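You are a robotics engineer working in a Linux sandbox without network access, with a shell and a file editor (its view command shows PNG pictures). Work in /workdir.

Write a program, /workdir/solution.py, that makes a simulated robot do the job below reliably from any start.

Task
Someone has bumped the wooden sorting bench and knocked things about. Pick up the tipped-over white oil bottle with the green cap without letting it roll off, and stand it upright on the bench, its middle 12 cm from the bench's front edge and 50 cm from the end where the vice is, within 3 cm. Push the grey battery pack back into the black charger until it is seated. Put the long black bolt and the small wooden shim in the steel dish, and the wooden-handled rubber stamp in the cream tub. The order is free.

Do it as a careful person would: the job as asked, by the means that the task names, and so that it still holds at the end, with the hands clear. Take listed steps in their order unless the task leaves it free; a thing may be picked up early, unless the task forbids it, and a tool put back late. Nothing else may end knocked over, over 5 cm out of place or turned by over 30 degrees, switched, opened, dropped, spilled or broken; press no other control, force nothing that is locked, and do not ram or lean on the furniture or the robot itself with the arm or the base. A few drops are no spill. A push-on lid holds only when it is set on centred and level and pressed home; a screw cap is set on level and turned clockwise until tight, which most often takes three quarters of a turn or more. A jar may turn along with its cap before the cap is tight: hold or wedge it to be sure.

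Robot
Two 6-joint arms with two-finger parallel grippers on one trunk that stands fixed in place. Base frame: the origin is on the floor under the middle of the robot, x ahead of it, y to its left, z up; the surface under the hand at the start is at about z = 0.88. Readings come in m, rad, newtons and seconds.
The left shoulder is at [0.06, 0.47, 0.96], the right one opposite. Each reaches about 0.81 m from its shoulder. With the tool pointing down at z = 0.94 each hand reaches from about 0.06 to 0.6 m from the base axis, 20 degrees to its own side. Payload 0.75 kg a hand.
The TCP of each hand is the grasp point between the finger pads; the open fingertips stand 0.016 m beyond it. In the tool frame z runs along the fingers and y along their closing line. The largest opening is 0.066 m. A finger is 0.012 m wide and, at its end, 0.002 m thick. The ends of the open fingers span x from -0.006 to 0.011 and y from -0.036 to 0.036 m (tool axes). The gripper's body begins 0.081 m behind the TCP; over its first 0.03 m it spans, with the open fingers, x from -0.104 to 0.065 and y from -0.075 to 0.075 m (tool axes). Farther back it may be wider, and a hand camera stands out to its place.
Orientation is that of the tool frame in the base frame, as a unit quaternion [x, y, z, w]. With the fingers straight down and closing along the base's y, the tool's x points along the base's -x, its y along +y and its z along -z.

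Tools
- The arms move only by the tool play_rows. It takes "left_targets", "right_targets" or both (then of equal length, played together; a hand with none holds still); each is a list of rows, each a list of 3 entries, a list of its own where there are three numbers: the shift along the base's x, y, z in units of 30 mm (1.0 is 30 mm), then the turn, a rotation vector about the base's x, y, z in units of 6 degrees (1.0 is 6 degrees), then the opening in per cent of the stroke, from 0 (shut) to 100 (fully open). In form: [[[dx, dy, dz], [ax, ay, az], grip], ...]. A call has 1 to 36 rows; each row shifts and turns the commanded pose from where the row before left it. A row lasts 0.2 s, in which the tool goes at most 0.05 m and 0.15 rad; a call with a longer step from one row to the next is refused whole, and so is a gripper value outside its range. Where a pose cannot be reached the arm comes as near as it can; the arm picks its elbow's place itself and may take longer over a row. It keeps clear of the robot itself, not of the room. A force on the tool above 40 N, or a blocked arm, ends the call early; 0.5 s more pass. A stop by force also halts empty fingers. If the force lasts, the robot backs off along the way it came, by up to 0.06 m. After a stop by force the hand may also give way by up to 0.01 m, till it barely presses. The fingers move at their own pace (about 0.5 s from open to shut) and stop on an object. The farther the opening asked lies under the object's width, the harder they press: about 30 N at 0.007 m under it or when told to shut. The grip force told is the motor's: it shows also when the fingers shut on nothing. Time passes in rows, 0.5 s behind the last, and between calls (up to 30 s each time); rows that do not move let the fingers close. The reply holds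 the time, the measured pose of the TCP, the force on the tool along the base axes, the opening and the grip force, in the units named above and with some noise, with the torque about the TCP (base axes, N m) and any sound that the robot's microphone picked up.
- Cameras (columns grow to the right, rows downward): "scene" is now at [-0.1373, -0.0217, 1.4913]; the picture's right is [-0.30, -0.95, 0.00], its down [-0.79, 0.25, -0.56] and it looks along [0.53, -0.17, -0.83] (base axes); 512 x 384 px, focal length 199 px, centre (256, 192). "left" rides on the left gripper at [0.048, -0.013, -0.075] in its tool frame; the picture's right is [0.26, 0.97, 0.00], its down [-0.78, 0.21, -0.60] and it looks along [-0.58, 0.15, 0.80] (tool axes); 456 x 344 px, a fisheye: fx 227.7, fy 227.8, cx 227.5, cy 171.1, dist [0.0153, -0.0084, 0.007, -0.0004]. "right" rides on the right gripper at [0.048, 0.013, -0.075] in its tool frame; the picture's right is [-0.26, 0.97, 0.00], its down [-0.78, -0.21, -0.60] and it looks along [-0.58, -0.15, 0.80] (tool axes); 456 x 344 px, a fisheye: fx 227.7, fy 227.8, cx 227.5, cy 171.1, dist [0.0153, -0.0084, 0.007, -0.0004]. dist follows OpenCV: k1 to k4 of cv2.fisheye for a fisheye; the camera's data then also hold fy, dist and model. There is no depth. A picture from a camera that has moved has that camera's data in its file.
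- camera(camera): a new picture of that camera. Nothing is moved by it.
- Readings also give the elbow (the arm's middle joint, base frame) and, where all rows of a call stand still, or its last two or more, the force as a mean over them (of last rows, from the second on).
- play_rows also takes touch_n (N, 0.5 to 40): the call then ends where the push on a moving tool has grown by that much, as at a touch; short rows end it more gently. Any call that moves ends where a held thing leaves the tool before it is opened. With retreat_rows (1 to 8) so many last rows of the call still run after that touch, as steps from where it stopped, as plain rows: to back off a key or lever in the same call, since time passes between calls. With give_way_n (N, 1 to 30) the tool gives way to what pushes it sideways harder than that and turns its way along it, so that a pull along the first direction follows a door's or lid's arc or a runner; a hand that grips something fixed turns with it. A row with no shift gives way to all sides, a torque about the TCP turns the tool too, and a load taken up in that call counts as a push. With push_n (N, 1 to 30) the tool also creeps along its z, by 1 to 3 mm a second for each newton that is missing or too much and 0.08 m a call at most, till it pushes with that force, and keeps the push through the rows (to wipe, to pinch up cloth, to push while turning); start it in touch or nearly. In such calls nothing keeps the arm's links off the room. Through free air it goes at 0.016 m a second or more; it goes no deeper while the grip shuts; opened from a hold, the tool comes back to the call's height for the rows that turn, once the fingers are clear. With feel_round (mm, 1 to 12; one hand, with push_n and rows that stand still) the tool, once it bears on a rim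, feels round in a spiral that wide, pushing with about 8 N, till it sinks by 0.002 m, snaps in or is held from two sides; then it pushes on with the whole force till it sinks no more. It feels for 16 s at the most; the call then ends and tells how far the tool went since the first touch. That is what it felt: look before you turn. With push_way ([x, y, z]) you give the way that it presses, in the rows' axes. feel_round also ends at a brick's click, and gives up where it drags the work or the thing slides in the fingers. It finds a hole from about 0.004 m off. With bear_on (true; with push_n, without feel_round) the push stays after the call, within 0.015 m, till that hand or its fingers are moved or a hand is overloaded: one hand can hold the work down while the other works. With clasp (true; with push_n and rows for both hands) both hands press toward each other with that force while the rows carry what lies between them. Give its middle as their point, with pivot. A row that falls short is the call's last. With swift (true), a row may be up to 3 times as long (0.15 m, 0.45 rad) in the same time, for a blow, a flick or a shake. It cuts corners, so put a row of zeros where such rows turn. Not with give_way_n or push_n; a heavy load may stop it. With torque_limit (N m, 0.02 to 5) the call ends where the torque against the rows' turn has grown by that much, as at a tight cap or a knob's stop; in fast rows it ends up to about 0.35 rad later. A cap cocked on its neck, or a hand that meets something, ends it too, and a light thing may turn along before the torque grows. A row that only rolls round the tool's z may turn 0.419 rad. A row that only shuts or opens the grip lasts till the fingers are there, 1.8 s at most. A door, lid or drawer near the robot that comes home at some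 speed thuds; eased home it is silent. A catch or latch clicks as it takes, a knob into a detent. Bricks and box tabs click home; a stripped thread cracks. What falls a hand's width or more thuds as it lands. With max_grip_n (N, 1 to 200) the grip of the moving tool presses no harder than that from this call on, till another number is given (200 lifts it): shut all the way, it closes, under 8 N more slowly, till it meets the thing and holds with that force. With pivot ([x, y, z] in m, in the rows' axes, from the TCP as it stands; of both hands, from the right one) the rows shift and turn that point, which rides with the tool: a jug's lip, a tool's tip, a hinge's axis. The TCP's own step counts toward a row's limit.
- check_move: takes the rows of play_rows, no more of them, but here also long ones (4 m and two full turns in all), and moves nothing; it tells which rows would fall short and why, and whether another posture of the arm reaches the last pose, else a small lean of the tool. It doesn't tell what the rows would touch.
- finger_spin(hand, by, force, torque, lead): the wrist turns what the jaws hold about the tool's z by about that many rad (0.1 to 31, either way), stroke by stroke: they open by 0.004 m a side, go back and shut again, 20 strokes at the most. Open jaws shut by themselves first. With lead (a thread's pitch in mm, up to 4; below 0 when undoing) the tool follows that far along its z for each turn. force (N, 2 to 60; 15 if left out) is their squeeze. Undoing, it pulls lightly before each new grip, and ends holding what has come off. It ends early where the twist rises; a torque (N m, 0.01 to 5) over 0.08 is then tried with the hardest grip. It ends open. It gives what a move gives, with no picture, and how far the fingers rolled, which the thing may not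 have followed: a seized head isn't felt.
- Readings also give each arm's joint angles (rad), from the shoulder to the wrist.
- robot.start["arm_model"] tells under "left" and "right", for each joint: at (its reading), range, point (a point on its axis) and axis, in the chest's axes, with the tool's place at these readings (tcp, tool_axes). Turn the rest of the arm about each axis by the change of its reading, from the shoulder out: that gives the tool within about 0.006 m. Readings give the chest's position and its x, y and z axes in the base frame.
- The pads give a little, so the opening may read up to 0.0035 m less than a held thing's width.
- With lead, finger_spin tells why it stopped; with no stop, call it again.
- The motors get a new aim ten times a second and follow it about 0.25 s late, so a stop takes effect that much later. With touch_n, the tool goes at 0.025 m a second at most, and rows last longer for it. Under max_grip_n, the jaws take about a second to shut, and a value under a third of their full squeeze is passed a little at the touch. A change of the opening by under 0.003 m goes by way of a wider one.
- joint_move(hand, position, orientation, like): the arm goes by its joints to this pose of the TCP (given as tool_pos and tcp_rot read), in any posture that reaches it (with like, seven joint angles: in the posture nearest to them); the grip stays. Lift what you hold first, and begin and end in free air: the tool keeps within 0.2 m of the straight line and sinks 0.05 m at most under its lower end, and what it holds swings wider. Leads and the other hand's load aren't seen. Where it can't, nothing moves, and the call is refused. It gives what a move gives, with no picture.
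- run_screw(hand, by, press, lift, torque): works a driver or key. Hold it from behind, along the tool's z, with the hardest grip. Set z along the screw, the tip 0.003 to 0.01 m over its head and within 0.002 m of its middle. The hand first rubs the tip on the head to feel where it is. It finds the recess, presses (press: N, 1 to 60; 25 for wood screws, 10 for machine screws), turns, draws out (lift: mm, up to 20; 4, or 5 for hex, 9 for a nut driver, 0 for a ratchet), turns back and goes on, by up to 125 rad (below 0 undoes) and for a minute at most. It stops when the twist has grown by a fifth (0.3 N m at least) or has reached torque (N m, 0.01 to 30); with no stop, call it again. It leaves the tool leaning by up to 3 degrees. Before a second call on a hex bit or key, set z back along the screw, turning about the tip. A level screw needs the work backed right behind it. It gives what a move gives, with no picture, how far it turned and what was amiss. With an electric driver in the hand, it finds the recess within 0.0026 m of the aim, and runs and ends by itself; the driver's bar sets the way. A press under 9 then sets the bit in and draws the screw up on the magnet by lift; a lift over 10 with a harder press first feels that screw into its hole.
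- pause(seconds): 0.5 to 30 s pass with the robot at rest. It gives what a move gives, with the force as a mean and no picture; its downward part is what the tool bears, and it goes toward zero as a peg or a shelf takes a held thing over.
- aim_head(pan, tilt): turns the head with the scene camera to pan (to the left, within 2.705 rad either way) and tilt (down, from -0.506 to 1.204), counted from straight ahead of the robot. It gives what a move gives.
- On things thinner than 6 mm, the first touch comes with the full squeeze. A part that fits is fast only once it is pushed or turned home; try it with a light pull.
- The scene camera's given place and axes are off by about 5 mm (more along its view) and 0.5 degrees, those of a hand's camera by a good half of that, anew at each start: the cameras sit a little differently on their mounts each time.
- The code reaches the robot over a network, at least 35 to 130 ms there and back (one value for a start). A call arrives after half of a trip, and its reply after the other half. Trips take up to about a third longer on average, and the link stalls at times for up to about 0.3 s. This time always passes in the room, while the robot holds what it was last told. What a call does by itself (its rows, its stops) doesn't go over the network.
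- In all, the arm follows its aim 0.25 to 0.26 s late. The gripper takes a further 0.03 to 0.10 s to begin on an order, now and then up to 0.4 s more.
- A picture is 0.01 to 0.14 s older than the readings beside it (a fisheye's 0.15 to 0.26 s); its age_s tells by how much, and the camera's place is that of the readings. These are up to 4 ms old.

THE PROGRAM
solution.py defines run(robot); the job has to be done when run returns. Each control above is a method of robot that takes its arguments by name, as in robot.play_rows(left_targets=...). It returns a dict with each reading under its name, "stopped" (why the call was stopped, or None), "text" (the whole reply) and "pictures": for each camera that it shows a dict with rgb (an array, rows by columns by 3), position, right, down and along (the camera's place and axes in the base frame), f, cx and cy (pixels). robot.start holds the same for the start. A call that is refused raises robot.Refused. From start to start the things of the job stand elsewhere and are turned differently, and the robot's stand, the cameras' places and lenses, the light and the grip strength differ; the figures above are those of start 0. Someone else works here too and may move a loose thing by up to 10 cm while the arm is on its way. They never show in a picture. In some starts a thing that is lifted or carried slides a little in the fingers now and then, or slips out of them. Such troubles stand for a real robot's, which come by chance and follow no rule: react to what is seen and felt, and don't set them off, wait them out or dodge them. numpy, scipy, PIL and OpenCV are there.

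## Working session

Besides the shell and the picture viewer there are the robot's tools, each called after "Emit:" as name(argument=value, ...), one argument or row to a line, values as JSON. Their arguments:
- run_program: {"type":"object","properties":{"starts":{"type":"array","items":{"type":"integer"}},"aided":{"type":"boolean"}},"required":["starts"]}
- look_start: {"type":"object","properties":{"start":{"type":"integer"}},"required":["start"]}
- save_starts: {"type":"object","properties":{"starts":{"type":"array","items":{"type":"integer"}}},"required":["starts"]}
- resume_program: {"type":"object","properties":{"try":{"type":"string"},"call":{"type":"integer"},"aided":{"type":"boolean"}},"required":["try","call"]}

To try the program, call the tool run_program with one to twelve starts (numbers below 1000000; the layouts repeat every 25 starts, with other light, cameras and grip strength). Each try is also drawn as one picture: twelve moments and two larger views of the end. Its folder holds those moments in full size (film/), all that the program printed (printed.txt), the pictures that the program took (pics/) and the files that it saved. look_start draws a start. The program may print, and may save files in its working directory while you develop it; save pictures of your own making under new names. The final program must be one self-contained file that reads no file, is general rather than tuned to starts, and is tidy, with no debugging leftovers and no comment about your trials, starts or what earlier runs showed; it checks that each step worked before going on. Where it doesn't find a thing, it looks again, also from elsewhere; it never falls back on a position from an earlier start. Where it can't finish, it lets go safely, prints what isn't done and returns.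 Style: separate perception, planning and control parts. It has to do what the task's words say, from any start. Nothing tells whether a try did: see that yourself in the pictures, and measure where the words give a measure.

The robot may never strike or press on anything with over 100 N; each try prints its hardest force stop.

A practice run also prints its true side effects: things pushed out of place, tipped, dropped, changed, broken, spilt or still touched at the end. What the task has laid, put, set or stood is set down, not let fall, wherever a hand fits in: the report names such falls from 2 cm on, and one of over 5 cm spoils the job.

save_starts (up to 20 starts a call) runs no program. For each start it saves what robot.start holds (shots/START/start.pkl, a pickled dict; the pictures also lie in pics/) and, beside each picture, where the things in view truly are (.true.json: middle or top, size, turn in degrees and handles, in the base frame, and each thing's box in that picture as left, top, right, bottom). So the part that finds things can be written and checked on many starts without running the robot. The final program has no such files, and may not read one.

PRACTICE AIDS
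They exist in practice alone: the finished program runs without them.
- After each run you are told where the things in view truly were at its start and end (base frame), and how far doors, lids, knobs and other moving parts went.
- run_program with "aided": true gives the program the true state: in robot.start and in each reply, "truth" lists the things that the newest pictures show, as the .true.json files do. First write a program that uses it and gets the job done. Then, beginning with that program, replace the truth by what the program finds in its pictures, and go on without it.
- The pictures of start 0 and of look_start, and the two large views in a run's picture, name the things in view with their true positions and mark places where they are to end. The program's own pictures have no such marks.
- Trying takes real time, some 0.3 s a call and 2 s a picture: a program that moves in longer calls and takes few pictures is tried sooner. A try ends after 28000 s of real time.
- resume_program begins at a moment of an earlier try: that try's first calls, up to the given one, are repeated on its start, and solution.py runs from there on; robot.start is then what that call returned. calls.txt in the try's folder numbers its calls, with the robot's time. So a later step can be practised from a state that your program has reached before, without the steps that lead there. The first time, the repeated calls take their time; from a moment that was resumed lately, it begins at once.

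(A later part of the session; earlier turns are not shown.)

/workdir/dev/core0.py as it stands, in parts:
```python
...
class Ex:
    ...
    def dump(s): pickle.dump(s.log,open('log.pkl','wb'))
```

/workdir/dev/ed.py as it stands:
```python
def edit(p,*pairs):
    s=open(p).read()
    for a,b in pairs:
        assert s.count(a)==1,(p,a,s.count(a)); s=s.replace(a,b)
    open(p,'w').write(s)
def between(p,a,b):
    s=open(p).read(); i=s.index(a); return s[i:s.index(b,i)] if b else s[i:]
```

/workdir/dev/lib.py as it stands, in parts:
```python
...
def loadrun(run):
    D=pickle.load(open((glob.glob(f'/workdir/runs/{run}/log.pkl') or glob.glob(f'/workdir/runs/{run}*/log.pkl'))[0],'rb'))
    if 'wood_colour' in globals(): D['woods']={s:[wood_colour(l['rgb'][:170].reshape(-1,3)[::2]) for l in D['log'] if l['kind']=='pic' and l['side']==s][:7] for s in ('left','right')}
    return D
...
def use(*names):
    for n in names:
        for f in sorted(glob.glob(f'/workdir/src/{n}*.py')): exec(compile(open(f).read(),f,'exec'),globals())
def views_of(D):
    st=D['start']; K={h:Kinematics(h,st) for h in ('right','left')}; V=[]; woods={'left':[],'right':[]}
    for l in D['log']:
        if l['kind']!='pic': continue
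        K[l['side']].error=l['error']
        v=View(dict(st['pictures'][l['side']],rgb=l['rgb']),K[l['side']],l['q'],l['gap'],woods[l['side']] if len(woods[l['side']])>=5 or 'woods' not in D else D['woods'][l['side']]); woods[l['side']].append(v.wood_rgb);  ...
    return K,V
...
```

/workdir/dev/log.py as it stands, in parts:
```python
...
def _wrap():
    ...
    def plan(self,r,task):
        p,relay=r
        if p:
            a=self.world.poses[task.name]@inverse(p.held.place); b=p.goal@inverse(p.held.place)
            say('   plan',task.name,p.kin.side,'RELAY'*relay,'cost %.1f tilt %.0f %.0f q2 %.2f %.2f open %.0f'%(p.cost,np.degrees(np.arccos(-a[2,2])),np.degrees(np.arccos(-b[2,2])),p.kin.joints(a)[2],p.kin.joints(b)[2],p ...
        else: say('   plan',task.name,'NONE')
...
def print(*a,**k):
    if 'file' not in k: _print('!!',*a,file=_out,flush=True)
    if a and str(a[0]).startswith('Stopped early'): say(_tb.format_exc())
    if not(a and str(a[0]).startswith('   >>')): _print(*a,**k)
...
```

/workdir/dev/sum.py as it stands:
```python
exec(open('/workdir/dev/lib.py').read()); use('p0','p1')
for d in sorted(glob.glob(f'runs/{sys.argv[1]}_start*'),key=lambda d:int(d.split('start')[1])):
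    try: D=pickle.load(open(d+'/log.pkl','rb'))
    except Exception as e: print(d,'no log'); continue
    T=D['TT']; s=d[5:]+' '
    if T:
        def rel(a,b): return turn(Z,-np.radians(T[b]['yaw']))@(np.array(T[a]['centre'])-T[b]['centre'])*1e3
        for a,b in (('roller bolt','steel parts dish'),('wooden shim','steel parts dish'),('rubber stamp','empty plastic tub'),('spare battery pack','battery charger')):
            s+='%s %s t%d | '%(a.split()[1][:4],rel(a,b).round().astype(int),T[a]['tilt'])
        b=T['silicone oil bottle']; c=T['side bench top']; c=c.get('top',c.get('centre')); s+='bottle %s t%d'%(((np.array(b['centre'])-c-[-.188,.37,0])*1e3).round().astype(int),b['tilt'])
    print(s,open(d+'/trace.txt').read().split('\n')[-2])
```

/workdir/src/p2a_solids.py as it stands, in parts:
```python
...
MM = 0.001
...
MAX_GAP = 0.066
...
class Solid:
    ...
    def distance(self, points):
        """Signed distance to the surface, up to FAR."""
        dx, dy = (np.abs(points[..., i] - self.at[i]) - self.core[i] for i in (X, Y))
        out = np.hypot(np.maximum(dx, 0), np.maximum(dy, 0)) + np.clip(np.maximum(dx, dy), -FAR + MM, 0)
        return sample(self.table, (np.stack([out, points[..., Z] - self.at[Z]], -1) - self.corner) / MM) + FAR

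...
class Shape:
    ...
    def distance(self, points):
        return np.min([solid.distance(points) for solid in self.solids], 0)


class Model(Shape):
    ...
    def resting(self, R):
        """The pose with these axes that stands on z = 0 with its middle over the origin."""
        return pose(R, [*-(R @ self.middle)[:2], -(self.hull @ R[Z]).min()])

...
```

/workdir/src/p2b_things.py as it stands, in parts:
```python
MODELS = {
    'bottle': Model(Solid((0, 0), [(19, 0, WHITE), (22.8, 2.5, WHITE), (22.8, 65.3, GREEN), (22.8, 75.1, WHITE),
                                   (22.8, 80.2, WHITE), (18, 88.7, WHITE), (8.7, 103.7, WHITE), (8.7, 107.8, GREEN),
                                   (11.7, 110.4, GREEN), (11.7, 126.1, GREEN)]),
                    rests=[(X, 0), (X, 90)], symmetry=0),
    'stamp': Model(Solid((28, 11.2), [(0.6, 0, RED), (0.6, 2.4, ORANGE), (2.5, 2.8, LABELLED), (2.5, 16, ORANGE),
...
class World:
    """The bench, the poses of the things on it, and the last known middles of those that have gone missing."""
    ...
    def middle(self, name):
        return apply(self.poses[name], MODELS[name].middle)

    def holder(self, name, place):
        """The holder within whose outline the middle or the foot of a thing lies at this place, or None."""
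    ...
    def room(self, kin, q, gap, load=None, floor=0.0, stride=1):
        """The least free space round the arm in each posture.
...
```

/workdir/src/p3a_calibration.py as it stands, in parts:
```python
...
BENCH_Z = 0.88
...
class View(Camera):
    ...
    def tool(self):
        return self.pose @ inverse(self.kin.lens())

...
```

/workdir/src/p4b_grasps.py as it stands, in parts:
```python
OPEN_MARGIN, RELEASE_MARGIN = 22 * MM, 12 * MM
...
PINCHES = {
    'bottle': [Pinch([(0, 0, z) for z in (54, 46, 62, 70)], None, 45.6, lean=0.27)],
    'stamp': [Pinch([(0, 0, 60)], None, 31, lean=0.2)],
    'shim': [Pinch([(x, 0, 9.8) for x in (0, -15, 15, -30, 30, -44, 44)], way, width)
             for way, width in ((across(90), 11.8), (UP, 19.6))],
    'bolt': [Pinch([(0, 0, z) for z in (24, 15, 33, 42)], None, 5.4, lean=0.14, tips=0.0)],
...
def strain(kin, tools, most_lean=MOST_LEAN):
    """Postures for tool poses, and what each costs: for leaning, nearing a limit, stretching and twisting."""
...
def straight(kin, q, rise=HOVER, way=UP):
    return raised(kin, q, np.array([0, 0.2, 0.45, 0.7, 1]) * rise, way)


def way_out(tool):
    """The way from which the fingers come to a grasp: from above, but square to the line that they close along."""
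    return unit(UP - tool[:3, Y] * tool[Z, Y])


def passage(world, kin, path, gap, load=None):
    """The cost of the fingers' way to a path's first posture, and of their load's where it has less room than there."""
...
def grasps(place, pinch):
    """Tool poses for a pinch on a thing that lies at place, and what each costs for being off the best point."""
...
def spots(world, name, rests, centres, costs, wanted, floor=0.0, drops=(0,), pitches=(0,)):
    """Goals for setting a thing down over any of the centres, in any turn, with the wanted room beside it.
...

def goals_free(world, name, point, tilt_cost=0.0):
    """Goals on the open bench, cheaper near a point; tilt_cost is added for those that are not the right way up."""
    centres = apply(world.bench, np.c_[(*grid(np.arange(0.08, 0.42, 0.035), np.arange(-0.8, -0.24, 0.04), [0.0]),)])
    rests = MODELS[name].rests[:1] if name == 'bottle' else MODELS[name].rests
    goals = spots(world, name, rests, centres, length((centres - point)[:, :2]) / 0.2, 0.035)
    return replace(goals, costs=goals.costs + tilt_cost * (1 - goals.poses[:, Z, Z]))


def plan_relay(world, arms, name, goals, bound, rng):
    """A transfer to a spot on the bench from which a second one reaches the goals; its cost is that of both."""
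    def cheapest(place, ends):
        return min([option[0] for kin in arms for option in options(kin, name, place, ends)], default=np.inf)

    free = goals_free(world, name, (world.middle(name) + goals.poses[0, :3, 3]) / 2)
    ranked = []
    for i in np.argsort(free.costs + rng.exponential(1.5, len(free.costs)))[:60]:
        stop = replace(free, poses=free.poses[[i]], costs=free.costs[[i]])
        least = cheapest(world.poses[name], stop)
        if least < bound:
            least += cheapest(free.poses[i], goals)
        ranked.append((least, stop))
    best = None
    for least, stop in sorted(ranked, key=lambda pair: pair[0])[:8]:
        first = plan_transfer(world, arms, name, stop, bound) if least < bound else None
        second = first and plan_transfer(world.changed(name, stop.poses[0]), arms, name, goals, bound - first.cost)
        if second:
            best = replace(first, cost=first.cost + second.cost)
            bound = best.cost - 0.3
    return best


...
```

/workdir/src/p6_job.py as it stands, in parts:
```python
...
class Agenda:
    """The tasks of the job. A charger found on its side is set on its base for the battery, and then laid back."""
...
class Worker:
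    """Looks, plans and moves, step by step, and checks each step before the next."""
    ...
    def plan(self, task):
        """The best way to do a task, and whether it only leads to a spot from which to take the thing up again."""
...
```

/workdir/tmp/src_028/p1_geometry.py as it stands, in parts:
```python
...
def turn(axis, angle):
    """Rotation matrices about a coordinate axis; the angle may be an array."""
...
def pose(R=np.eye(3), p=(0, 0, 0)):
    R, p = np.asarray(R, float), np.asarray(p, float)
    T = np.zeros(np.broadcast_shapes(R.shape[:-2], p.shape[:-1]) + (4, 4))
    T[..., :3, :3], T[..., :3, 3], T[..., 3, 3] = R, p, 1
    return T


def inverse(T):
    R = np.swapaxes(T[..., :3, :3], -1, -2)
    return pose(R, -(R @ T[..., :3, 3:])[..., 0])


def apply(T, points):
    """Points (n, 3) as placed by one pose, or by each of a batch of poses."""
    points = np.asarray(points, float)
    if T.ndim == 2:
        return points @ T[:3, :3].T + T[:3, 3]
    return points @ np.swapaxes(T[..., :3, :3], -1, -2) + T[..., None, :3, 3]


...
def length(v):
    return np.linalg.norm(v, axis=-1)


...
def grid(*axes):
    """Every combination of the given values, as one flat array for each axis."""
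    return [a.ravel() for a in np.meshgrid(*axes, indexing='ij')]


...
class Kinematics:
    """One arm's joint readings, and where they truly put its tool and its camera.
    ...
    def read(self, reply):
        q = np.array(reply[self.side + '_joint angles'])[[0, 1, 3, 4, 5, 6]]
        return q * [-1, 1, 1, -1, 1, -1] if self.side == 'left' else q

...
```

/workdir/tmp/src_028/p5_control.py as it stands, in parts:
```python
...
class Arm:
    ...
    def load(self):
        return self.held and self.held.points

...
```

```bash
cd /workdir; python3 dev/sum.py 029; grep -v "look #\|held .* score" runs/029_start306/trace.txt | tail -32; echo; grep -v "look #\|held .* score" runs/029_start305/trace.txt | cut -c1-190
```

```text
029_start300 bolt [-14  -9  -3] t86 | shim [-6  9  7] t15 | stam [ 1 -1 13] t0 | batt [ 0 20 23] t0 | bottle [ 1 -3 61] t0 calls 258 pics 94 real 487 t 586.8
029_start301 bolt [ 1 -3 -3] t87 | shim [ 5 -1 10] t10 | stam [ 4  4 13] t0 | batt [ 0 20 23] t0 | bottle [ 0 -2 61] t0 calls 294 pics 98 real 563 t 679.3
029_start302 bolt [21 -8 -3] t87 | shim [0 2 9] t9 | stam [-1  0 13] t0 | batt [ 0 20 23] t0 | bottle [ 1 -3 61] t0 calls 300 pics 109 real 616 t 728.0
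029_start303 bolt [-3 -2 -2] t86 | shim [-3  6 12] t24 | stam [-6 -3 13] t0 | batt [ 0 21 23] t0 | bottle [ 1  0 61] t0 calls 255 pics 89 real 498 t 590.8
029_start305 bolt [ -98 -191  -16] t86 | shim [ 1 -3 -1] t90 | stam [240 -32 -14] t89 | batt [ 0 20 23] t0 | bottle [ 47 -68  23] t90 calls 489 pics 190 real 1053 t 1366.2
029_start306 bolt [16  6 -3] t86 | shim [ 4  0 10] t7 | stam [ 0  0 13] t0 | batt [ 0 21 23] t0 | bottle [  87 -127   23] t90 calls 341 pics 113 real 646 t 790.8
   probe [-0.8  0.1 26.9]
   probe [-0.5 -0.7 22.3]
   probe [-0.8 -0.4 16.8]
[287 t=669] push_home right
   <289 play_rows> None | ['heard: snap']
[290 t=675] release right
[292 t=678] inspect battery right
   confirm battery 3.1 mm score 0.75
[297 t=686] plan
   plan bottle right  cost 1.0 tilt 45 45 q2 1.94 1.01 open 66
[297 t=686] inspect bottle right
   confirm bottle 0.9 mm score 0.80
[301 t=695] plan
   plan bottle right  cost 1.0 tilt 45 45 q2 1.94 1.01 open 66
[301 t=695] grip right
[310 t=712] carry right
   INJECT drop bottle at [ 473. -173.  966.] height 27
!! Starting the step afresh: the arm stopped: INJECTED: the held thing left the tool.
[314 t=723] free_hands
!! While freeing the right hand: the bottle is no longer between the fingers.
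   search 4 False {'bottle': ([0.534, -0.177, 0.903], 0.72)}
[324 t=741] plan
   plan bottle NONE
   search 4 False {'bottle': ([0.534, -0.177, 0.903], 0.74)}
[332 t=760] plan
   plan bottle NONE
   search 4 False {'bottle': ([0.534, -0.177, 0.903], 0.73)}
[340 t=781] plan
   plan bottle NONE
[340 t=781] free_hands
!! Not done: the bottle upright at its place.
calls 341 pics 113 real 646 t 790.8

[0 t=0] survey
   search 20 True {'bolt': ([0.484, 0.045, 0.884], 0.83), 'dish': ([0.64, -0.005, 0.902], 0.56), 'shim': ([0.372, -0.179, 0.889], 0.58), 'stamp': ([0.452, -0.219, 0.918], 0.53), 'tub': ([0.4
[45 t=105] plan
   plan bolt left  cost 4.2 tilt 25 52 q2 1.10 0.79 open 27
[46 t=142] inspect dish left
   confirm dish 0.6 mm score 0.53
[50 t=152] inspect bolt left
   confirm bolt 0.3 mm score 0.87
[54 t=162] plan
   plan bolt left RELAY cost 5.0 tilt 20 20 q2 1.05 0.76 open 27
[54 t=162] grip left
[67 t=191] carry left
[75 t=214] release left
[77 t=218] plan
   plan bolt right  cost 3.5 tilt 35 48 q2 0.98 0.83 open 27
[78 t=227] inspect dish right
   confirm dish 0.6 mm score 0.50
[82 t=236] inspect bolt right
   confirm bolt 1.1 mm score 0.86
[86 t=245] plan
   plan bolt left  cost 3.6 tilt 40 53 q2 1.05 0.85 open 27
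[87 t=255] grip left
[97 t=273] carry dish left
   INJECT drop bolt at [539.   9. 943.] height 57
!! Starting the step afresh: the arm stopped: INJECTED: the held thing left the tool.
[101 t=279] free_hands
!! While freeing the left hand: the bolt is no longer between the fingers.
   search 4 False {'bolt': ([0.541, 0.036, 0.885], 0.85)}
[111 t=298] plan
   plan bolt left  cost 6.5 tilt 40 53 q2 1.07 0.86 open 17
[111 t=298] plan
   plan shim right  cost 3.3 tilt 50 50 q2 1.35 0.83 open 34
[112 t=318] inspect dish right
   confirm dish 0.5 mm score 0.53
[116 t=330] inspect shim right
   confirm shim 0.5 mm score 0.64
[120 t=338] plan
   plan shim right  cost 3.3 tilt 50 50 q2 1.35 0.83 open 34
[120 t=338] grip right
[129 t=354] carry dish right
   INJECT drop shim at [543. -31. 981.] height 70
!! Starting the step afresh: the arm stopped: INJECTED: the held thing left the tool.
[133 t=365] free_hands
!! While freeing the right hand: the shim is no longer between the fingers.
   search 4 False {'shim': ([0.5, -0.049, 0.886], 0.6)}
[142 t=381] plan
   plan bolt left  cost 7.1 tilt 45 58 q2 1.17 0.90 open 27
[142 t=381] plan
   plan shim right  cost 3.6 tilt 45 52 q2 1.08 0.85 open 42
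[142 t=381] inspect dish right
   confirm dish 1.0 mm score 0.49
[146 t=399] inspect shim right
   confirm shim 0.5 mm score 0.86
[150 t=409] plan
   plan shim right  cost 3.7 tilt 45 52 q2 1.09 0.85 open 42
[150 t=409] grip right
[160 t=426] carry dish right
[165 t=439] release right
[167 t=442] inspect shim right
   confirm shim 15.5 mm score 0.72
[172 t=449] plan
   plan bolt left  cost 6.7 tilt 40 53 q2 1.07 0.86 open 17
[172 t=449] plan
   plan stamp right RELAY cost 0.6 tilt 15 15 q2 1.63 0.99 open 53
[172 t=449] inspect stamp right
   confirm stamp 1.9 mm score 0.71
[176 t=476] plan
   plan stamp right RELAY cost 0.6 tilt 15 15 q2 1.48 0.99 open 53
[176 t=476] grip right
[185 t=501] carry right
   INJECT drop stamp at [459. -75. 948.] height 33
!! Starting the step afresh: the arm stopped: INJECTED: the held thing left the tool.
[190 t=518] free_hands
!! While freeing the right hand: the stamp is no longer between the fingers.
   search 4 False {'stamp': ([0.486, 0.009, 0.895], 0.54), 'bolt': ([0.541, 0.036, 0.884], 0.65)}
[200 t=539] plan
   plan bolt left  cost 6.7 tilt 40 53 q2 1.07 0.86 open 17
[200 t=539] plan
   plan stamp left  cost 2.8 tilt 30 59 q2 1.07 1.74 open 43
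[201 t=569] inspect tub left
   confirm tub 1.2 mm score 0.75
[205 t=581] inspect stamp left
   confirm stamp 0.7 mm score 0.52
[209 t=589] plan
   plan stamp left  cost 2.9 tilt 30 59 q2 1.07 1.74 open 43
[209 t=589] grip left
[221 t=612] carry tub left
   <222 play_rows> stopped in row 20 (left hand): the held thing left the tool; the commanded pose is now the measured one | []
!! Starting the step afresh: the arm stopped: stopped in row 20 (left hand): the held thing left the tool; the commanded pose is now the measured one.
[222 t=617] free_hands
!! While freeing the left hand: the stamp is no longer between the fingers.
   search 4 False {'stamp': None, 'bolt': None, 'tub': ([0.476, 0.189, 0.909], 0.74)}
   search 20 True {'stamp': ([0.529, -0.049, 0.895], 0.57), 'bolt': None}
   search 20 True {'bolt': None}
[314 t=874] plan
   plan stamp NONE
[314 t=874] plan
   plan battery right  cost 1.6 tilt 30 29 q2 1.16 0.96 open 66
[314 t=874] inspect charger right
   confirm charger 0.8 mm score 1.00
[320 t=903] inspect battery right
   confirm battery 0.5 mm score 0.76
[324 t=913] plan
   plan battery right  cost 1.6 tilt 30 30 q2 1.16 0.98 open 66
[324 t=913] grip right
[333 t=928] seat charger right
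[333 t=928] carry charger right
   probe [-2.5 -0.4 19.6]
   probe [-0.9 -0.8 17. ]
   probe [-1.6  0.1 12.3]
[346 t=952] push_home right
   INJECT drop battery at [ 629. -204.  934.] height 22
   <349 play_rows> None | ['heard: snap']
!! Starting the step afresh: the arm stopped: INJECTED: the held thing left the tool.
[351 t=960] free_hands
   <352 play_rows> stopped in row 9 (right hand): the force on the tool passed its limit at 40 N (the readings are from after the stop); the commanded pose is now the measured one | []
[353 t=964] put_aside right
[353 t=964] carry right
   <354 play_rows> stopped in row 4 (right hand): the force on the tool passed its limit at 40 N (the readings are from after the stop); the commanded pose is now the measured one | []
   <355 play_rows> stopped in row 3 (right hand): the force on the tool passed its limit at 40 N (the readings are from after the stop); the commanded pose is now the measured one | []
   <356 play_rows> stopped in row 4 (right hand): the force on the tool passed its limit at 40 N (the readings are from after the stop); the commanded pose is now the measured one | []
   <357 play_rows> stopped in row 4 (right hand): the force on the tool passed its limit at 40 N (the readings are from after the stop); the commanded pose is now the measured one | []
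[358 t=971] release right
[360 t=976] plan
   plan stamp NONE
[360 t=976] plan
   plan battery right  cost 1.6 tilt 25 30 q2 0.92 0.98 open 66
[360 t=976] inspect charger right
   confirm charger 2.4 mm score 0.77
[367 t=991] inspect battery right
   confirm battery 34.2 mm score 0.66
[371 t=999] plan
   plan stamp left RELAY cost 16.2 tilt 45 46 q2 0.76 0.74 open 43
[371 t=999] plan
   plan bottle right  cost 1.0 tilt 45 45 q2 1.92 1.25 open 66
[371 t=999] inspect bottle right
   confirm bottle 0.6 mm score 0.78
[375 t=1011] plan
   plan bottle right  cost 1.0 tilt 45 45 q2 1.92 1.25 open 66
[375 t=1011] grip right
[383 t=1025] carry right
   INJECT drop bottle at [ 476. -195.  957.] height 29
!! Starting the step afresh: the arm stopped: INJECTED: the held thing left the tool.
[387 t=1035] free_hands
!! While freeing the right hand: the bottle is no longer between the fingers.
   search 4 False {'bottle': ([0.5, -0.117, 0.903], 0.65)}
[397 t=1057] plan
   plan stamp NONE
[397 t=1057] plan
   plan bottle NONE
   search 4 False {'stamp': ([0.528, -0.047, 0.896], 0.53), 'bolt': None, 'dish': ([0.64, -0.005, 0.902], 0.5), 'tub': ([0.476, 0.19, 0.909], 0.65), 'bottle': ([0.5, -0.117, 0.903], 0.79)}
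   search 4 False {'bolt': ([0.632, -0.162, 0.887], 0.51)}
[413 t=1126] plan
   plan bolt NONE
[413 t=1126] plan
   plan stamp NONE
[413 t=1126] plan
   plan bottle NONE
   search 4 False {'stamp': ([0.528, -0.048, 0.896], 0.57), 'bolt': None, 'dish': ([0.64, -0.006, 0.903], 0.49), 'tub': ([0.476, 0.191, 0.909], 0.63), 'bottle': ([0.5, -0.118, 0.903], 0.77)}
   search 4 False {'bolt': ([0.578, -0.301, 0.916], 0.47)}
[429 t=1192] plan
   plan bolt right  cost 10.4 tilt 35 56 q2 1.65 0.73 open 17
[429 t=1192] plan
   plan stamp left RELAY cost 15.5 tilt 45 46 q2 0.77 0.74 open 43
[429 t=1192] plan
   plan bottle NONE
[429 t=1192] inspect dish right
   confirm dish 0.6 mm score 0.51
[433 t=1206] inspect bolt right
   confirm bolt LOST
!! Starting the step afresh: the bolt is not where it was.
[437 t=1214] free_hands
   search 4 False {'bolt': None}
   search 20 True {'bolt': ([0.638, -0.007, 0.884], 0.46)}
[488 t=1341] plan
   plan stamp NONE
[488 t=1341] plan
   plan bottle NONE
[488 t=1341] free_hands
!! Not done: the stamp in the tub.
!! Not done: the bottle upright at its place.
calls 489 pics 190 real 1053 t 1366.2
```

View /workdir/runs/029_start305/film.png

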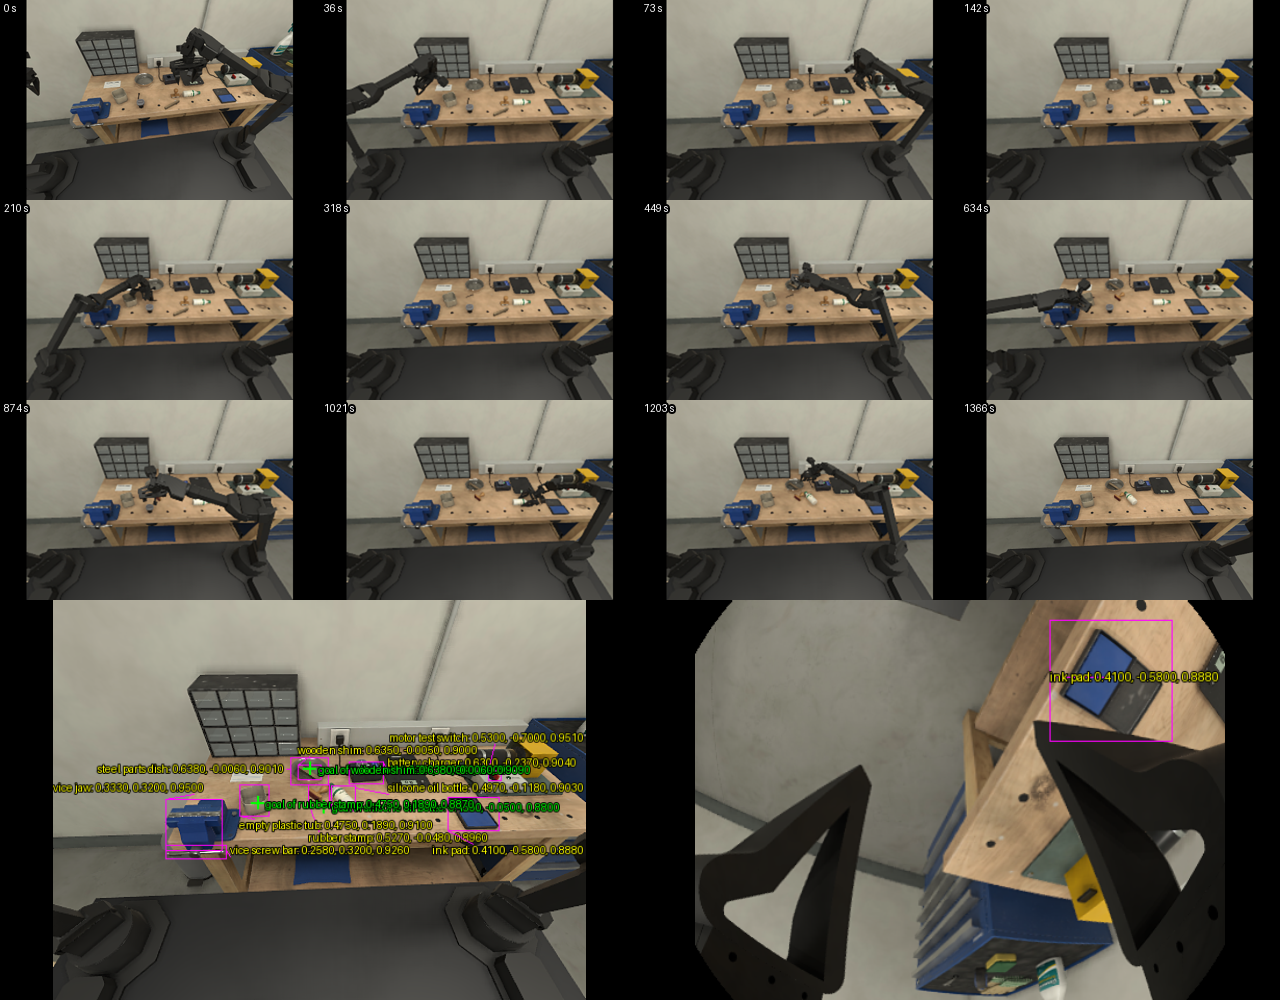

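```bash
cd /workdir; grep -n "look #\|held .* score\|^\[2[0-3]" runs/029_start305/trace.txt | sed -n '/\[200 /,/#8[0-9] /p' | cut -c1-170 | head -40; python3 - <<'EOF'
exec(open('/workdir/dev/lib.py').read()); use('p0','p1')
D=loadrun('029_start305'); P=[l for l in D['log'] if l['kind']=='pic']
for i,l in enumerate(P):
    if 195<l['call']<240: print(i,l['call'],{t['name'].split()[1]:(np.array(t['centre'])*1e3).round().astype(int).tolist() for t in l['truth'] if t['name'] in('roller bolt','rubber stamp','empty plastic tub')})
EOF
cat dev/pics.py
```

```text
134:[200 t=539] plan
136:[200 t=539] plan
138:[201 t=569] inspect tub left
139:   look #70 corr [ 0.  -0.4  0.2 -1.  -0.2 -1.8]
140:   look #71 corr [-0.3 -1.2 -0.   0.5 -4.2  2.3]
142:[205 t=581] inspect stamp left
143:   look #72 corr [ 0.4 -0.3  0.5 -1.1 -0.6  0.6]
144:   look #73 corr [-0.9 -1.3  0.6 -0.7 -0.8 -1.2]
146:[209 t=589] plan
148:[209 t=589] grip left
149:   look #74 corr [-1.  -0.4 -0.8  1.9  1.1 -0.6] stamp 0.2 (0.73)
150:   look #75 corr [-1.  -0.7 -0.3  0.2  1.3 -1.9] stamp 0.4 (0.70)
151:   held stamp score 0.57  gap 29.6
152:   look #76 corr [-0.6 -0.2 -0.6  1.2  0.4 -1.6]
153:[221 t=612] carry tub left
156:[222 t=617] free_hands
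158:   look #77 corr [-0.1 -0.1  0.1 -0.2  0.  -0.7] LOST bolt
159:   look #78 corr [-0.7 -0.5  0.2  1.   3.3 -1.4] LOST tub
160:   look #79 corr [-0.2 -0.7 -0.4  1.9  1.2 -0.1]
161:   look #80 corr [-0.  -0.8  0.6 -1.7 -1.5 -0.1]
67 196 {'bolt': [540, 35, 885], 'stamp': [485, 10, 896], 'plastic': [478, 171, 910]}
68 198 {'bolt': [540, 35, 885], 'stamp': [485, 10, 896], 'plastic': [478, 171, 910]}
69 200 {'bolt': [540, 35, 885], 'stamp': [485, 10, 896], 'plastic': [478, 171, 910]}
70 203 {'bolt': [540, 35, 885], 'stamp': [485, 10, 896], 'plastic': [478, 171, 910]}
71 205 {'bolt': [540, 35, 885], 'stamp': [485, 10, 896], 'plastic': [478, 171, 910]}
72 207 {'bolt': [540, 35, 885], 'stamp': [485, 10, 896], 'plastic': [478, 171, 910]}
73 209 {'bolt': [540, 35, 885], 'stamp': [485, 10, 896], 'plastic': [478, 171, 910]}
74 212 {'bolt': [540, 35, 885], 'stamp': [485, 10, 896], 'plastic': [478, 171, 910]}
75 214 {'bolt': [540, 35, 885], 'stamp': [485, 10, 896], 'plastic': [478, 171, 910]}
76 221 {'bolt': [540, 35, 885], 'stamp': [487, 10, 918], 'plastic': [478, 171, 910]}
77 225 {'bolt': [528, 178, 885], 'stamp': [528, -50, 896], 'plastic': [475, 189, 910]}
78 227 {'bolt': [528, 178, 885], 'stamp': [528, -50, 896], 'plastic': [475, 189, 910]}
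79 229 {'bolt': [528, 178, 885], 'stamp': [528, -50, 896], 'plastic': [475, 189, 910]}
80 231 {'bolt': [528, 178, 885], 'stamp': [528, -50, 896], 'plastic': [475, 189, 910]}
81 233 {'bolt': [528, 178, 885], 'stamp': [528, -50, 896], 'plastic': [475, 189, 910]}
82 235 {'bolt': [528, 178, 885], 'stamp': [528, -50, 896], 'plastic': [475, 189, 910]}
83 237 {'bolt': [528, 178, 885], 'stamp': [528, -50, 896], 'plastic': [475, 189, 910]}
84 239 {'bolt': [528, 178, 885], 'stamp': [528, -50, 896], 'plastic': [475, 189, 910]}
import sys,glob,cv2,numpy as np
d=sys.argv[1]; F=sorted(f for f in glob.glob(f'runs/{d}/pics/*.png') if 'scene' not in f and '/000_' not in f)
idx=[int(i) for i in sys.argv[2].split(',')]; k=float(sys.argv[3]) if len(sys.argv)>3 else 0.7; c=int(sys.argv[4]) if len(sys.argv)>4 else 4
ims=[]
for i in idx:
    im=cv2.resize(cv2.imread(F[i]),None,fx=k,fy=k,interpolation=cv2.INTER_AREA); cv2.putText(im,'%d %s'%(i,F[i].split('/')[-1][:-4]),(3,14),0,0.45,(0,255,255),1); ims.append(im)
while len(ims)%c: ims.append(ims[0]*0)
cv2.imwrite('tmp/s.png',np.vstack([np.hstack(ims[i:i+c]) for i in range(0,len(ims),c)])); print(len(F))
```

```bash
cd /workdir; python3 - <<'EOF'
exec(open('/workdir/dev/lib.py').read()); use('p0','p1','p2','p3','p4')
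D=loadrun('029_start305'); P=[l for l in D['log'] if l['kind']=='pic']; l=P[76]; K,(v,)=views_of(dict(D,log=[l])); k=K['left']; w=World(D['bench']); w.poses=l['poses']; n,H,wd=l['held']; load=apply(H,MODELS[n].points)
f=[x for x in D['log'] if x['kind']=='follow' and x['call']==222][0]
for q in list(f['path'][::2])+[f['q']]:
    T=k.tool(q); print((T[:3,3]*1e3).round(),'z',T[:3,2],'low %.0f room %.0f'%((apply(T,load)[:,2].min()-BENCH_Z)*1e3,w.room(k,q,.03,load)[0]*1e3),q)
print({a:b for a,b in f['reply'].items() if 'left' in a})
EOF
python3 dev/pics.py 029_start305 75,76,77,78,79,80 0.85 3
```

```text
[488.  37. 925.] z [ 0.03 -0.5  -0.86] low 26 room 17 [-0.66  0.71  1.03 -0.47  1.08 -2.16]
[488.  37. 931.] z [ 0.03 -0.5  -0.86] low 32 room 22 [-0.66  0.71  1.02 -0.46  1.09 -2.17]
[486.  42. 932.] z [ 0.04 -0.47 -0.88] low 31 room 28 [-0.67  0.69  1.03 -0.41  1.1  -2.16]
[482.  54. 941.] z [ 0.08 -0.39 -0.92] low 33 room 28 [-0.69  0.65  1.04 -0.3   1.14 -2.14]
[479.  66. 940.] z [ 0.12 -0.31 -0.94] low 25 room 25 [-0.71  0.62  1.08 -0.2   1.14 -2.1 ]
[476.  78. 953.] z [ 0.16 -0.24 -0.96] low 31 room 23 [-0.72  0.59  1.09 -0.1   1.18 -2.07]
[475.  90. 968.] z [ 0.21 -0.17 -0.96] low 39 room 22 [-0.74  0.55  1.1   0.    1.22 -2.02]
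[474. 102. 984.] z [ 0.26 -0.1  -0.96] low 50 room 28 [-0.76  0.52  1.1   0.1   1.26 -1.97]
[ 474.  114. 1002.] z [ 0.32 -0.03 -0.95] low 63 room 28 [-0.78  0.49  1.1   0.19  1.3  -1.92]
[ 474.  124. 1022.] z [ 0.38  0.03 -0.92] low 79 room 28 [-0.8   0.46  1.1   0.28  1.34 -1.85]
[ 475.  134. 1031.] z [ 0.44  0.08 -0.89] low 84 room 27 [-0.82  0.43  1.14  0.38  1.33 -1.8 ]
[ 476.  143. 1041.] z [ 0.51  0.12 -0.85] low 92 room 28 [-0.83  0.39  1.18  0.47  1.32 -1.74]
[ 477.  151. 1040.] z [ 0.57  0.16 -0.81] low 89 room 28 [-0.85  0.36  1.26  0.57  1.27 -1.71]
[ 478.  158. 1040.] z [ 0.63  0.19 -0.75] low 89 room 28 [-0.87  0.34  1.34  0.68  1.23 -1.69]
[ 478.  163. 1029.] z [ 0.69  0.21 -0.69] low 78 room 28 [-0.89  0.32  1.44  0.8   1.16 -1.71]
[ 478.  167. 1032.] z [ 0.75  0.22 -0.62] low 82 room 28 [-0.91  0.3   1.51  0.91  1.13 -1.7 ]
[ 477.  169. 1035.] z [ 0.8   0.22 -0.55] low 87 room 28 [-0.93  0.28  1.58  1.03  1.11 -1.71]
[ 477.  170. 1031.] z [ 0.83  0.22 -0.51] low 84 room 28 [-0.93  0.28  1.62  1.1   1.09 -1.73]
[ 477.  170. 1031.] z [ 0.83  0.22 -0.51] low 84 room 28 [-0.93  0.28  1.62  1.1   1.09 -1.73]
[ 473.  138. 1037.] z [ 0.48  0.09 -0.87] low 89 room 28 [-0.83  0.4   1.18  0.42  1.31 -1.78]
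{'left_tool_pos': [0.4712, 0.1399, 1.0366], 'left_tcp_rot': [-0.421, 0.874, -0.065, 0.232], 'left_wrist_force': [-13.5, 14.5, -8.1], 'left_torque': [-0.12, -0.25, -0.16], 'left_finger_gap': 0.0004, 'left_finger_force': 20.8, 'left_joint angles': [0.826, 0.398, 0.0, 1.175, -0.419, 1.312, 1.777], 'left_elbow': [0.1758, 0.3397, 1.2134], "left joints allow a turn about the tool's z of": [4.712, -1.222], 'stopped in row 20 (left hand)': 'the held thing left the tool; the commanded pose is now the measured one'}
190
```

View /workdir/tmp/s.png

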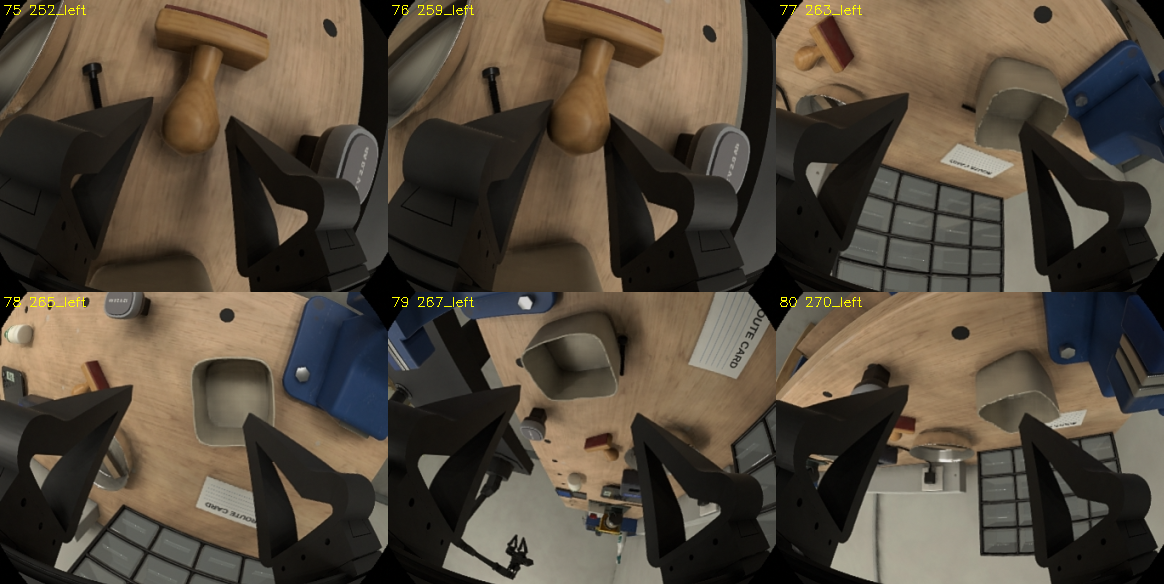

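```bash
cd /workdir; for r in 018 019 020 021 022 023 024 025 026 027 028; do echo "$r: n=$(ls -d runs/${r}_start* 2>/dev/null| wc -l) slips: $(grep -l 'no longer between' runs/${r}_start*/printed.txt 2>/dev/null | sed 's/.*start//; s/\/.*//' | tr '\n' ' ') moved: $(grep -l 'not where it was\|has moved' runs/${r}_start*/printed.txt 2>/dev/null| wc -l)"; done; grep -h 'no longer between' runs/02[0-8]_*/printed.txt | sed 's/.*the \([a-z]*\) is no.*/\1/' | sort | uniq -c; grep -c SLID runs/02[4-6]*/trace.txt | tr '\n' ' ' | sed 's/runs\///g; s/\/trace.txt//g'
cat > dev/worlds.py <<'EOF'
# the surveyed world of each layout, from logged runs
exec(open('/workdir/dev/lib.py').read()); use('p0','p1','p2')
W={}
for d in sorted(glob.glob('runs/02[3-6]_start*')):
    n=int(d.split('start')[1])%25
    if n in W or not os.path.exists(d+'/log.pkl'): continue
    D=pickle.load(open(d+'/log.pkl','rb')); P=[l for l in D['log'] if l['kind']=='pic']; l=P[20]
    st={k:v for k,v in D['start'].items() if k!='truth'}
    if len(l['poses'])==8: W[n]=(D['bench'],l['poses'],D['poses'],st,{s:[x['error'] for x in P if x['side']==s][-1] for s in('left','right')})
print(sorted(W)); pickle.dump(W,open('tmp/worlds.pkl','wb'))
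EOF
python3 dev/worlds.py
```

```text
018: n=2 slips:  moved: 1
019: n=4 slips: 54  moved: 3
020: n=6 slips:  moved: 5
021: n=4 slips:  moved: 4
022: n=5 slips:  moved: 2
023: n=10 slips:  moved: 5
024: n=8 slips: 229  moved: 2
025: n=8 slips:  moved: 0
026: n=8 slips:  moved: 1
027: n=8 slips: 3003 3006  moved: 5
028: n=4 slips:  moved: 0
      1 battery
      4 bottle
      2 stamp
024_start209:0 024_start211:2 024_start212:5 024_start213:1 024_start214:0 024_start215:2 024_start229:2 024_start235:1 025_start216:3 025_start217:2 025_start218:1 025_start219:0 025_start220:1 025_start221:0 025_start222:0 025_start254:1 026_start1001:1 026_start1002:0 026_start1003:1 026_start1005:0 026_start1006:3 026_start223:5 026_start224:0 026_start260:1 [0, 1, 2, 3, 4, 5, 6, 7, 8, 9, 10, 11, 12, 13, 14, 15, 16, 17, 18, 19, 20, 21, 22, 23, 24]
```

```bash
cd /workdir; cat > dev/t_mc.py <<'EOF'
# random fall poses: can the thing be taken up?  python3 dev/t_mc.py names count [full]
exec(open('/workdir/dev/lib.py').read()); use('p0','p1','p2','p3','p4','p5','p6')
W=pickle.load(open('tmp/worlds.pkl','rb')); full=len(sys.argv)>3
def scene(name,k):
    rng=np.random.default_rng(k); n=[x for x in W if x not in(4,10)][k%23]; bench,first,last,st,err=W[n]; K=[Kinematics(s,st) for s in('left','right')]
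    for kin in K: kin.error=err[kin.side]
    order=['bolt','shim','stamp','battery','bottle']; w=World(bench); w.poses=dict(first)
    for o in order[:order.index(name)]: w.poses[o]=last[o]
    m=MODELS[name]; a,b=first[name][:3,3],last[name][:3,3]; del w.poses[name]
    while 1:
        p=a+(b-a)*rng.random()+rng.normal(0,.05,3); rests=m.rests[1:] if name in('bottle','stamp') else m.rests
        R=rests[rng.integers(len(rests))]
        if name=='battery' and abs(R[2,2])<.5: R=m.resting(turn(X,np.pi/2)@turn(Z,rng.uniform(0,6.3)))
        P=pose(turn(Z,rng.uniform(0,6.3)),[*p[:2],BENCH_Z])@R
        if w.distance(apply(P,m.points)).min()>0 and apply(inverse(bench)@P,m.hull)[:,0].min()>0 and not w.holder(name,P): break
    w.poses[name]=P; return n,w,K
def graspable(w,K,name):
    best=np.inf; reach=False
    for kin in K:
        for pinch in PINCHES[name]:
            tools,costs=grasps(w.poses[name],pinch); q,e=strain(kin,tools); c=costs+e
            for i in np.argsort(c):
                if not c[i]<best: break
                reach=True; path=straight(kin,q[i],way=way_out(tools[i]))
                best=min(best,c[i]+min(passage(w,kin,path,min(pinch.width*MM+g,MAX_GAP)) for g in(OPEN_MARGIN,RELEASE_MARGIN)))
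    return best,reach
if sys.argv[1]!='-':
  for name in sys.argv[1].split(','):
    res=[]
    for k in range(int(sys.argv[2])):
        n,w,K=scene(name,k); c,reach=graspable(w,K,name); r='ok' if c<np.inf else 'tight' if reach else 'far'
        if r=='ok' and full:
            wk=Worker.__new__(Worker); wk.world,wk.kinematics,wk.rng=w,K,np.random.default_rng(1); task=[t for t in Agenda().tasks if t.name==name][0]
            p,relay=wk.plan(task); r='noplan' if p is None else 'relay' if relay else 'direct'
        if r in('tight','far','noplan'): print('  ',name,k,'layout',n,r,w.middle(name),'room %.0f'%(1e3*w.distance(apply(w.poses[name],MODELS[name].points),[name]).min()),'z',w.poses[name][:3,2],'cost %.1f'%c,flush=True)
        res.append(r)
    print(name,Counter(res),flush=True)
EOF
(OMP_NUM_THREADS=1 timeout 550 python3 dev/t_mc.py bottle,bolt,shim 92 > tmp/mc1.txt 2>&1 &); OMP_NUM_THREADS=1 timeout 550 python3 dev/t_mc.py stamp,battery 92; sleep 20; cat tmp/mc1.txt
```

```text
   stamp 37 layout 16 tight [ 0.31 -0.12  0.89] room 7 z [0.3  0.95 0.03] cost inf
   stamp 63 layout 19 tight [ 0.58 -0.01  0.89] room 15 z [ 0.88 -0.47  0.03] cost inf
stamp Counter({'ok': 90, 'tight': 2})
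   battery 50 layout 5 far [ 0.56 -0.12  0.91] room 30 z [ 0.4  -0.92  0.  ] cost inf
   battery 53 layout 8 tight [ 0.68 -0.13  0.91] room 0 z [0. 0. 1.] cost inf
battery Counter({'ok': 90, 'far': 1, 'tight': 1})
bottle Counter({'ok': 92})
   bolt 27 layout 5 far [0.6  0.06 0.88] room 1 z [-0.33 -0.94 -0.06] cost inf
   bolt 41 layout 20 far [ 0.58 -0.13  0.88] room 15 z [-0.7   0.71 -0.06] cost inf
   bolt 53 layout 8 tight [0.59 0.05 0.88] room 11 z [-0.99 -0.13 -0.06] cost inf
   bolt 57 layout 13 tight [0.6  0.05 0.88] room 6 z [ 0.61  0.79 -0.06] cost inf
   bolt 63 layout 19 far [0.72 0.02 0.88] room 8 z [ 0.95 -0.3  -0.06] cost inf
   bolt 72 layout 3 far [0.62 0.19 0.88] room 25 z [-0.27 -0.96 -0.06] cost inf
   bolt 74 layout 6 far [0.62 0.08 0.88] room 18 z [-0.57 -0.82 -0.06] cost inf
   bolt 86 layout 19 far [0.6  0.14 0.88] room 3 z [ 0.73  0.68 -0.06] cost inf
bolt Counter({'ok': 84, 'far': 6, 'tight': 2})
```

```bash
cd /workdir; python3 - <<'EOF'
exec(open('dev/ed.py').read())
p='src/p4b_grasps.py'
edit(p,(between(p,'def goals_free(','def plan_relay('),'''def goals_free(world, name, point, tilt_cost=0.0):
    """Goals on the open bench, cheaper near a point.

    tilt_cost is added for those that are not the right way up, and more for a bottle, which might roll away.
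    """
    centres = apply(world.bench, np.c_[(*grid(np.arange(0.08, 0.42, 0.035), np.arange(-0.8, -0.24, 0.04), [0.0]),)])
    goals = spots(world, name, MODELS[name].rests, centres, length((centres - point)[:, :2]) / 0.2, 0.035)
    return replace(goals, costs=goals.costs + (tilt_cost + 2 * (name == 'bottle')) * (1 - goals.poses[:, Z, Z]))


'''))
EOF
(OMP_NUM_THREADS=1 timeout 1500 python3 dev/t_mc.py bottle,shim 69 full > tmp/mc1.txt 2>&1 &); (OMP_NUM_THREADS=1 timeout 1500 python3 dev/t_mc.py stamp,battery 46 full > tmp/mc2.txt 2>&1 &); sleep 570; cat tmp/mc1.txt tmp/mc2.txt
```

```text
   bottle 17 layout 19 noplan [ 0.46 -0.02  0.9 ] room 37 z [ 0.98 -0.21  0.  ] cost 0.2
   bottle 57 layout 13 noplan [ 0.42 -0.1   0.9 ] room 60 z [0.61 0.79 0.  ] cost 0.0
bottle Counter({'direct': 67, 'noplan': 2})
   shim 26 layout 3 noplan [0.63 0.06 0.89] room 9 z [-0.32  0.95  0.  ] cost 8.2
   shim 63 layout 19 tight [ 0.69 -0.02  0.89] room 15 z [0. 0. 1.] cost inf
shim Counter({'direct': 64, 'relay': 3, 'noplan': 1, 'tight': 1})
   stamp 4 layout 5 noplan [0.48 0.01 0.9 ] room 31 z [ 0.79 -0.54 -0.31] cost 0.2
   stamp 5 layout 6 noplan [0.4  0.09 0.9 ] room 10 z [-0.71  0.63 -0.31] cost 0.0
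   stamp 37 layout 16 tight [ 0.31 -0.12  0.89] room 7 z [0.3  0.95 0.03] cost inf
   stamp 40 layout 19 noplan [ 0.53 -0.    0.9 ] room 47 z [ 0.72  0.62 -0.31] cost 0.5
stamp Counter({'direct': 23, 'relay': 19, 'noplan': 3, 'tight': 1})
   battery 4 layout 5 noplan [ 0.61 -0.11  0.91] room 15 z [ 0.  0. -1.] cost 14.3
   battery 5 layout 6 noplan [ 0.57 -0.18  0.91] room 41 z [0.54 0.84 0.  ] cost 4.9
   battery 14 layout 16 noplan [ 0.51 -0.37  0.91] room 16 z [-0.  0. -1.] cost 1.3
   battery 27 layout 5 noplan [0.45 0.01 0.91] room 60 z [ 0.91 -0.41  0.  ] cost 4.7
   battery 36 layout 15 noplan [ 0.43 -0.02  0.9 ] room 60 z [-0.23  0.97  0.  ] cost 0.3
   battery 37 layout 16 noplan [ 0.5  -0.32  0.91] room 4 z [ 0.  0. -1.] cost 0.3
   battery 38 layout 17 noplan [ 0.47 -0.13  0.9 ] room 60 z [0.37 0.93 0.  ] cost 0.2
battery Counter({'direct': 24, 'relay': 15, 'noplan': 7})
```

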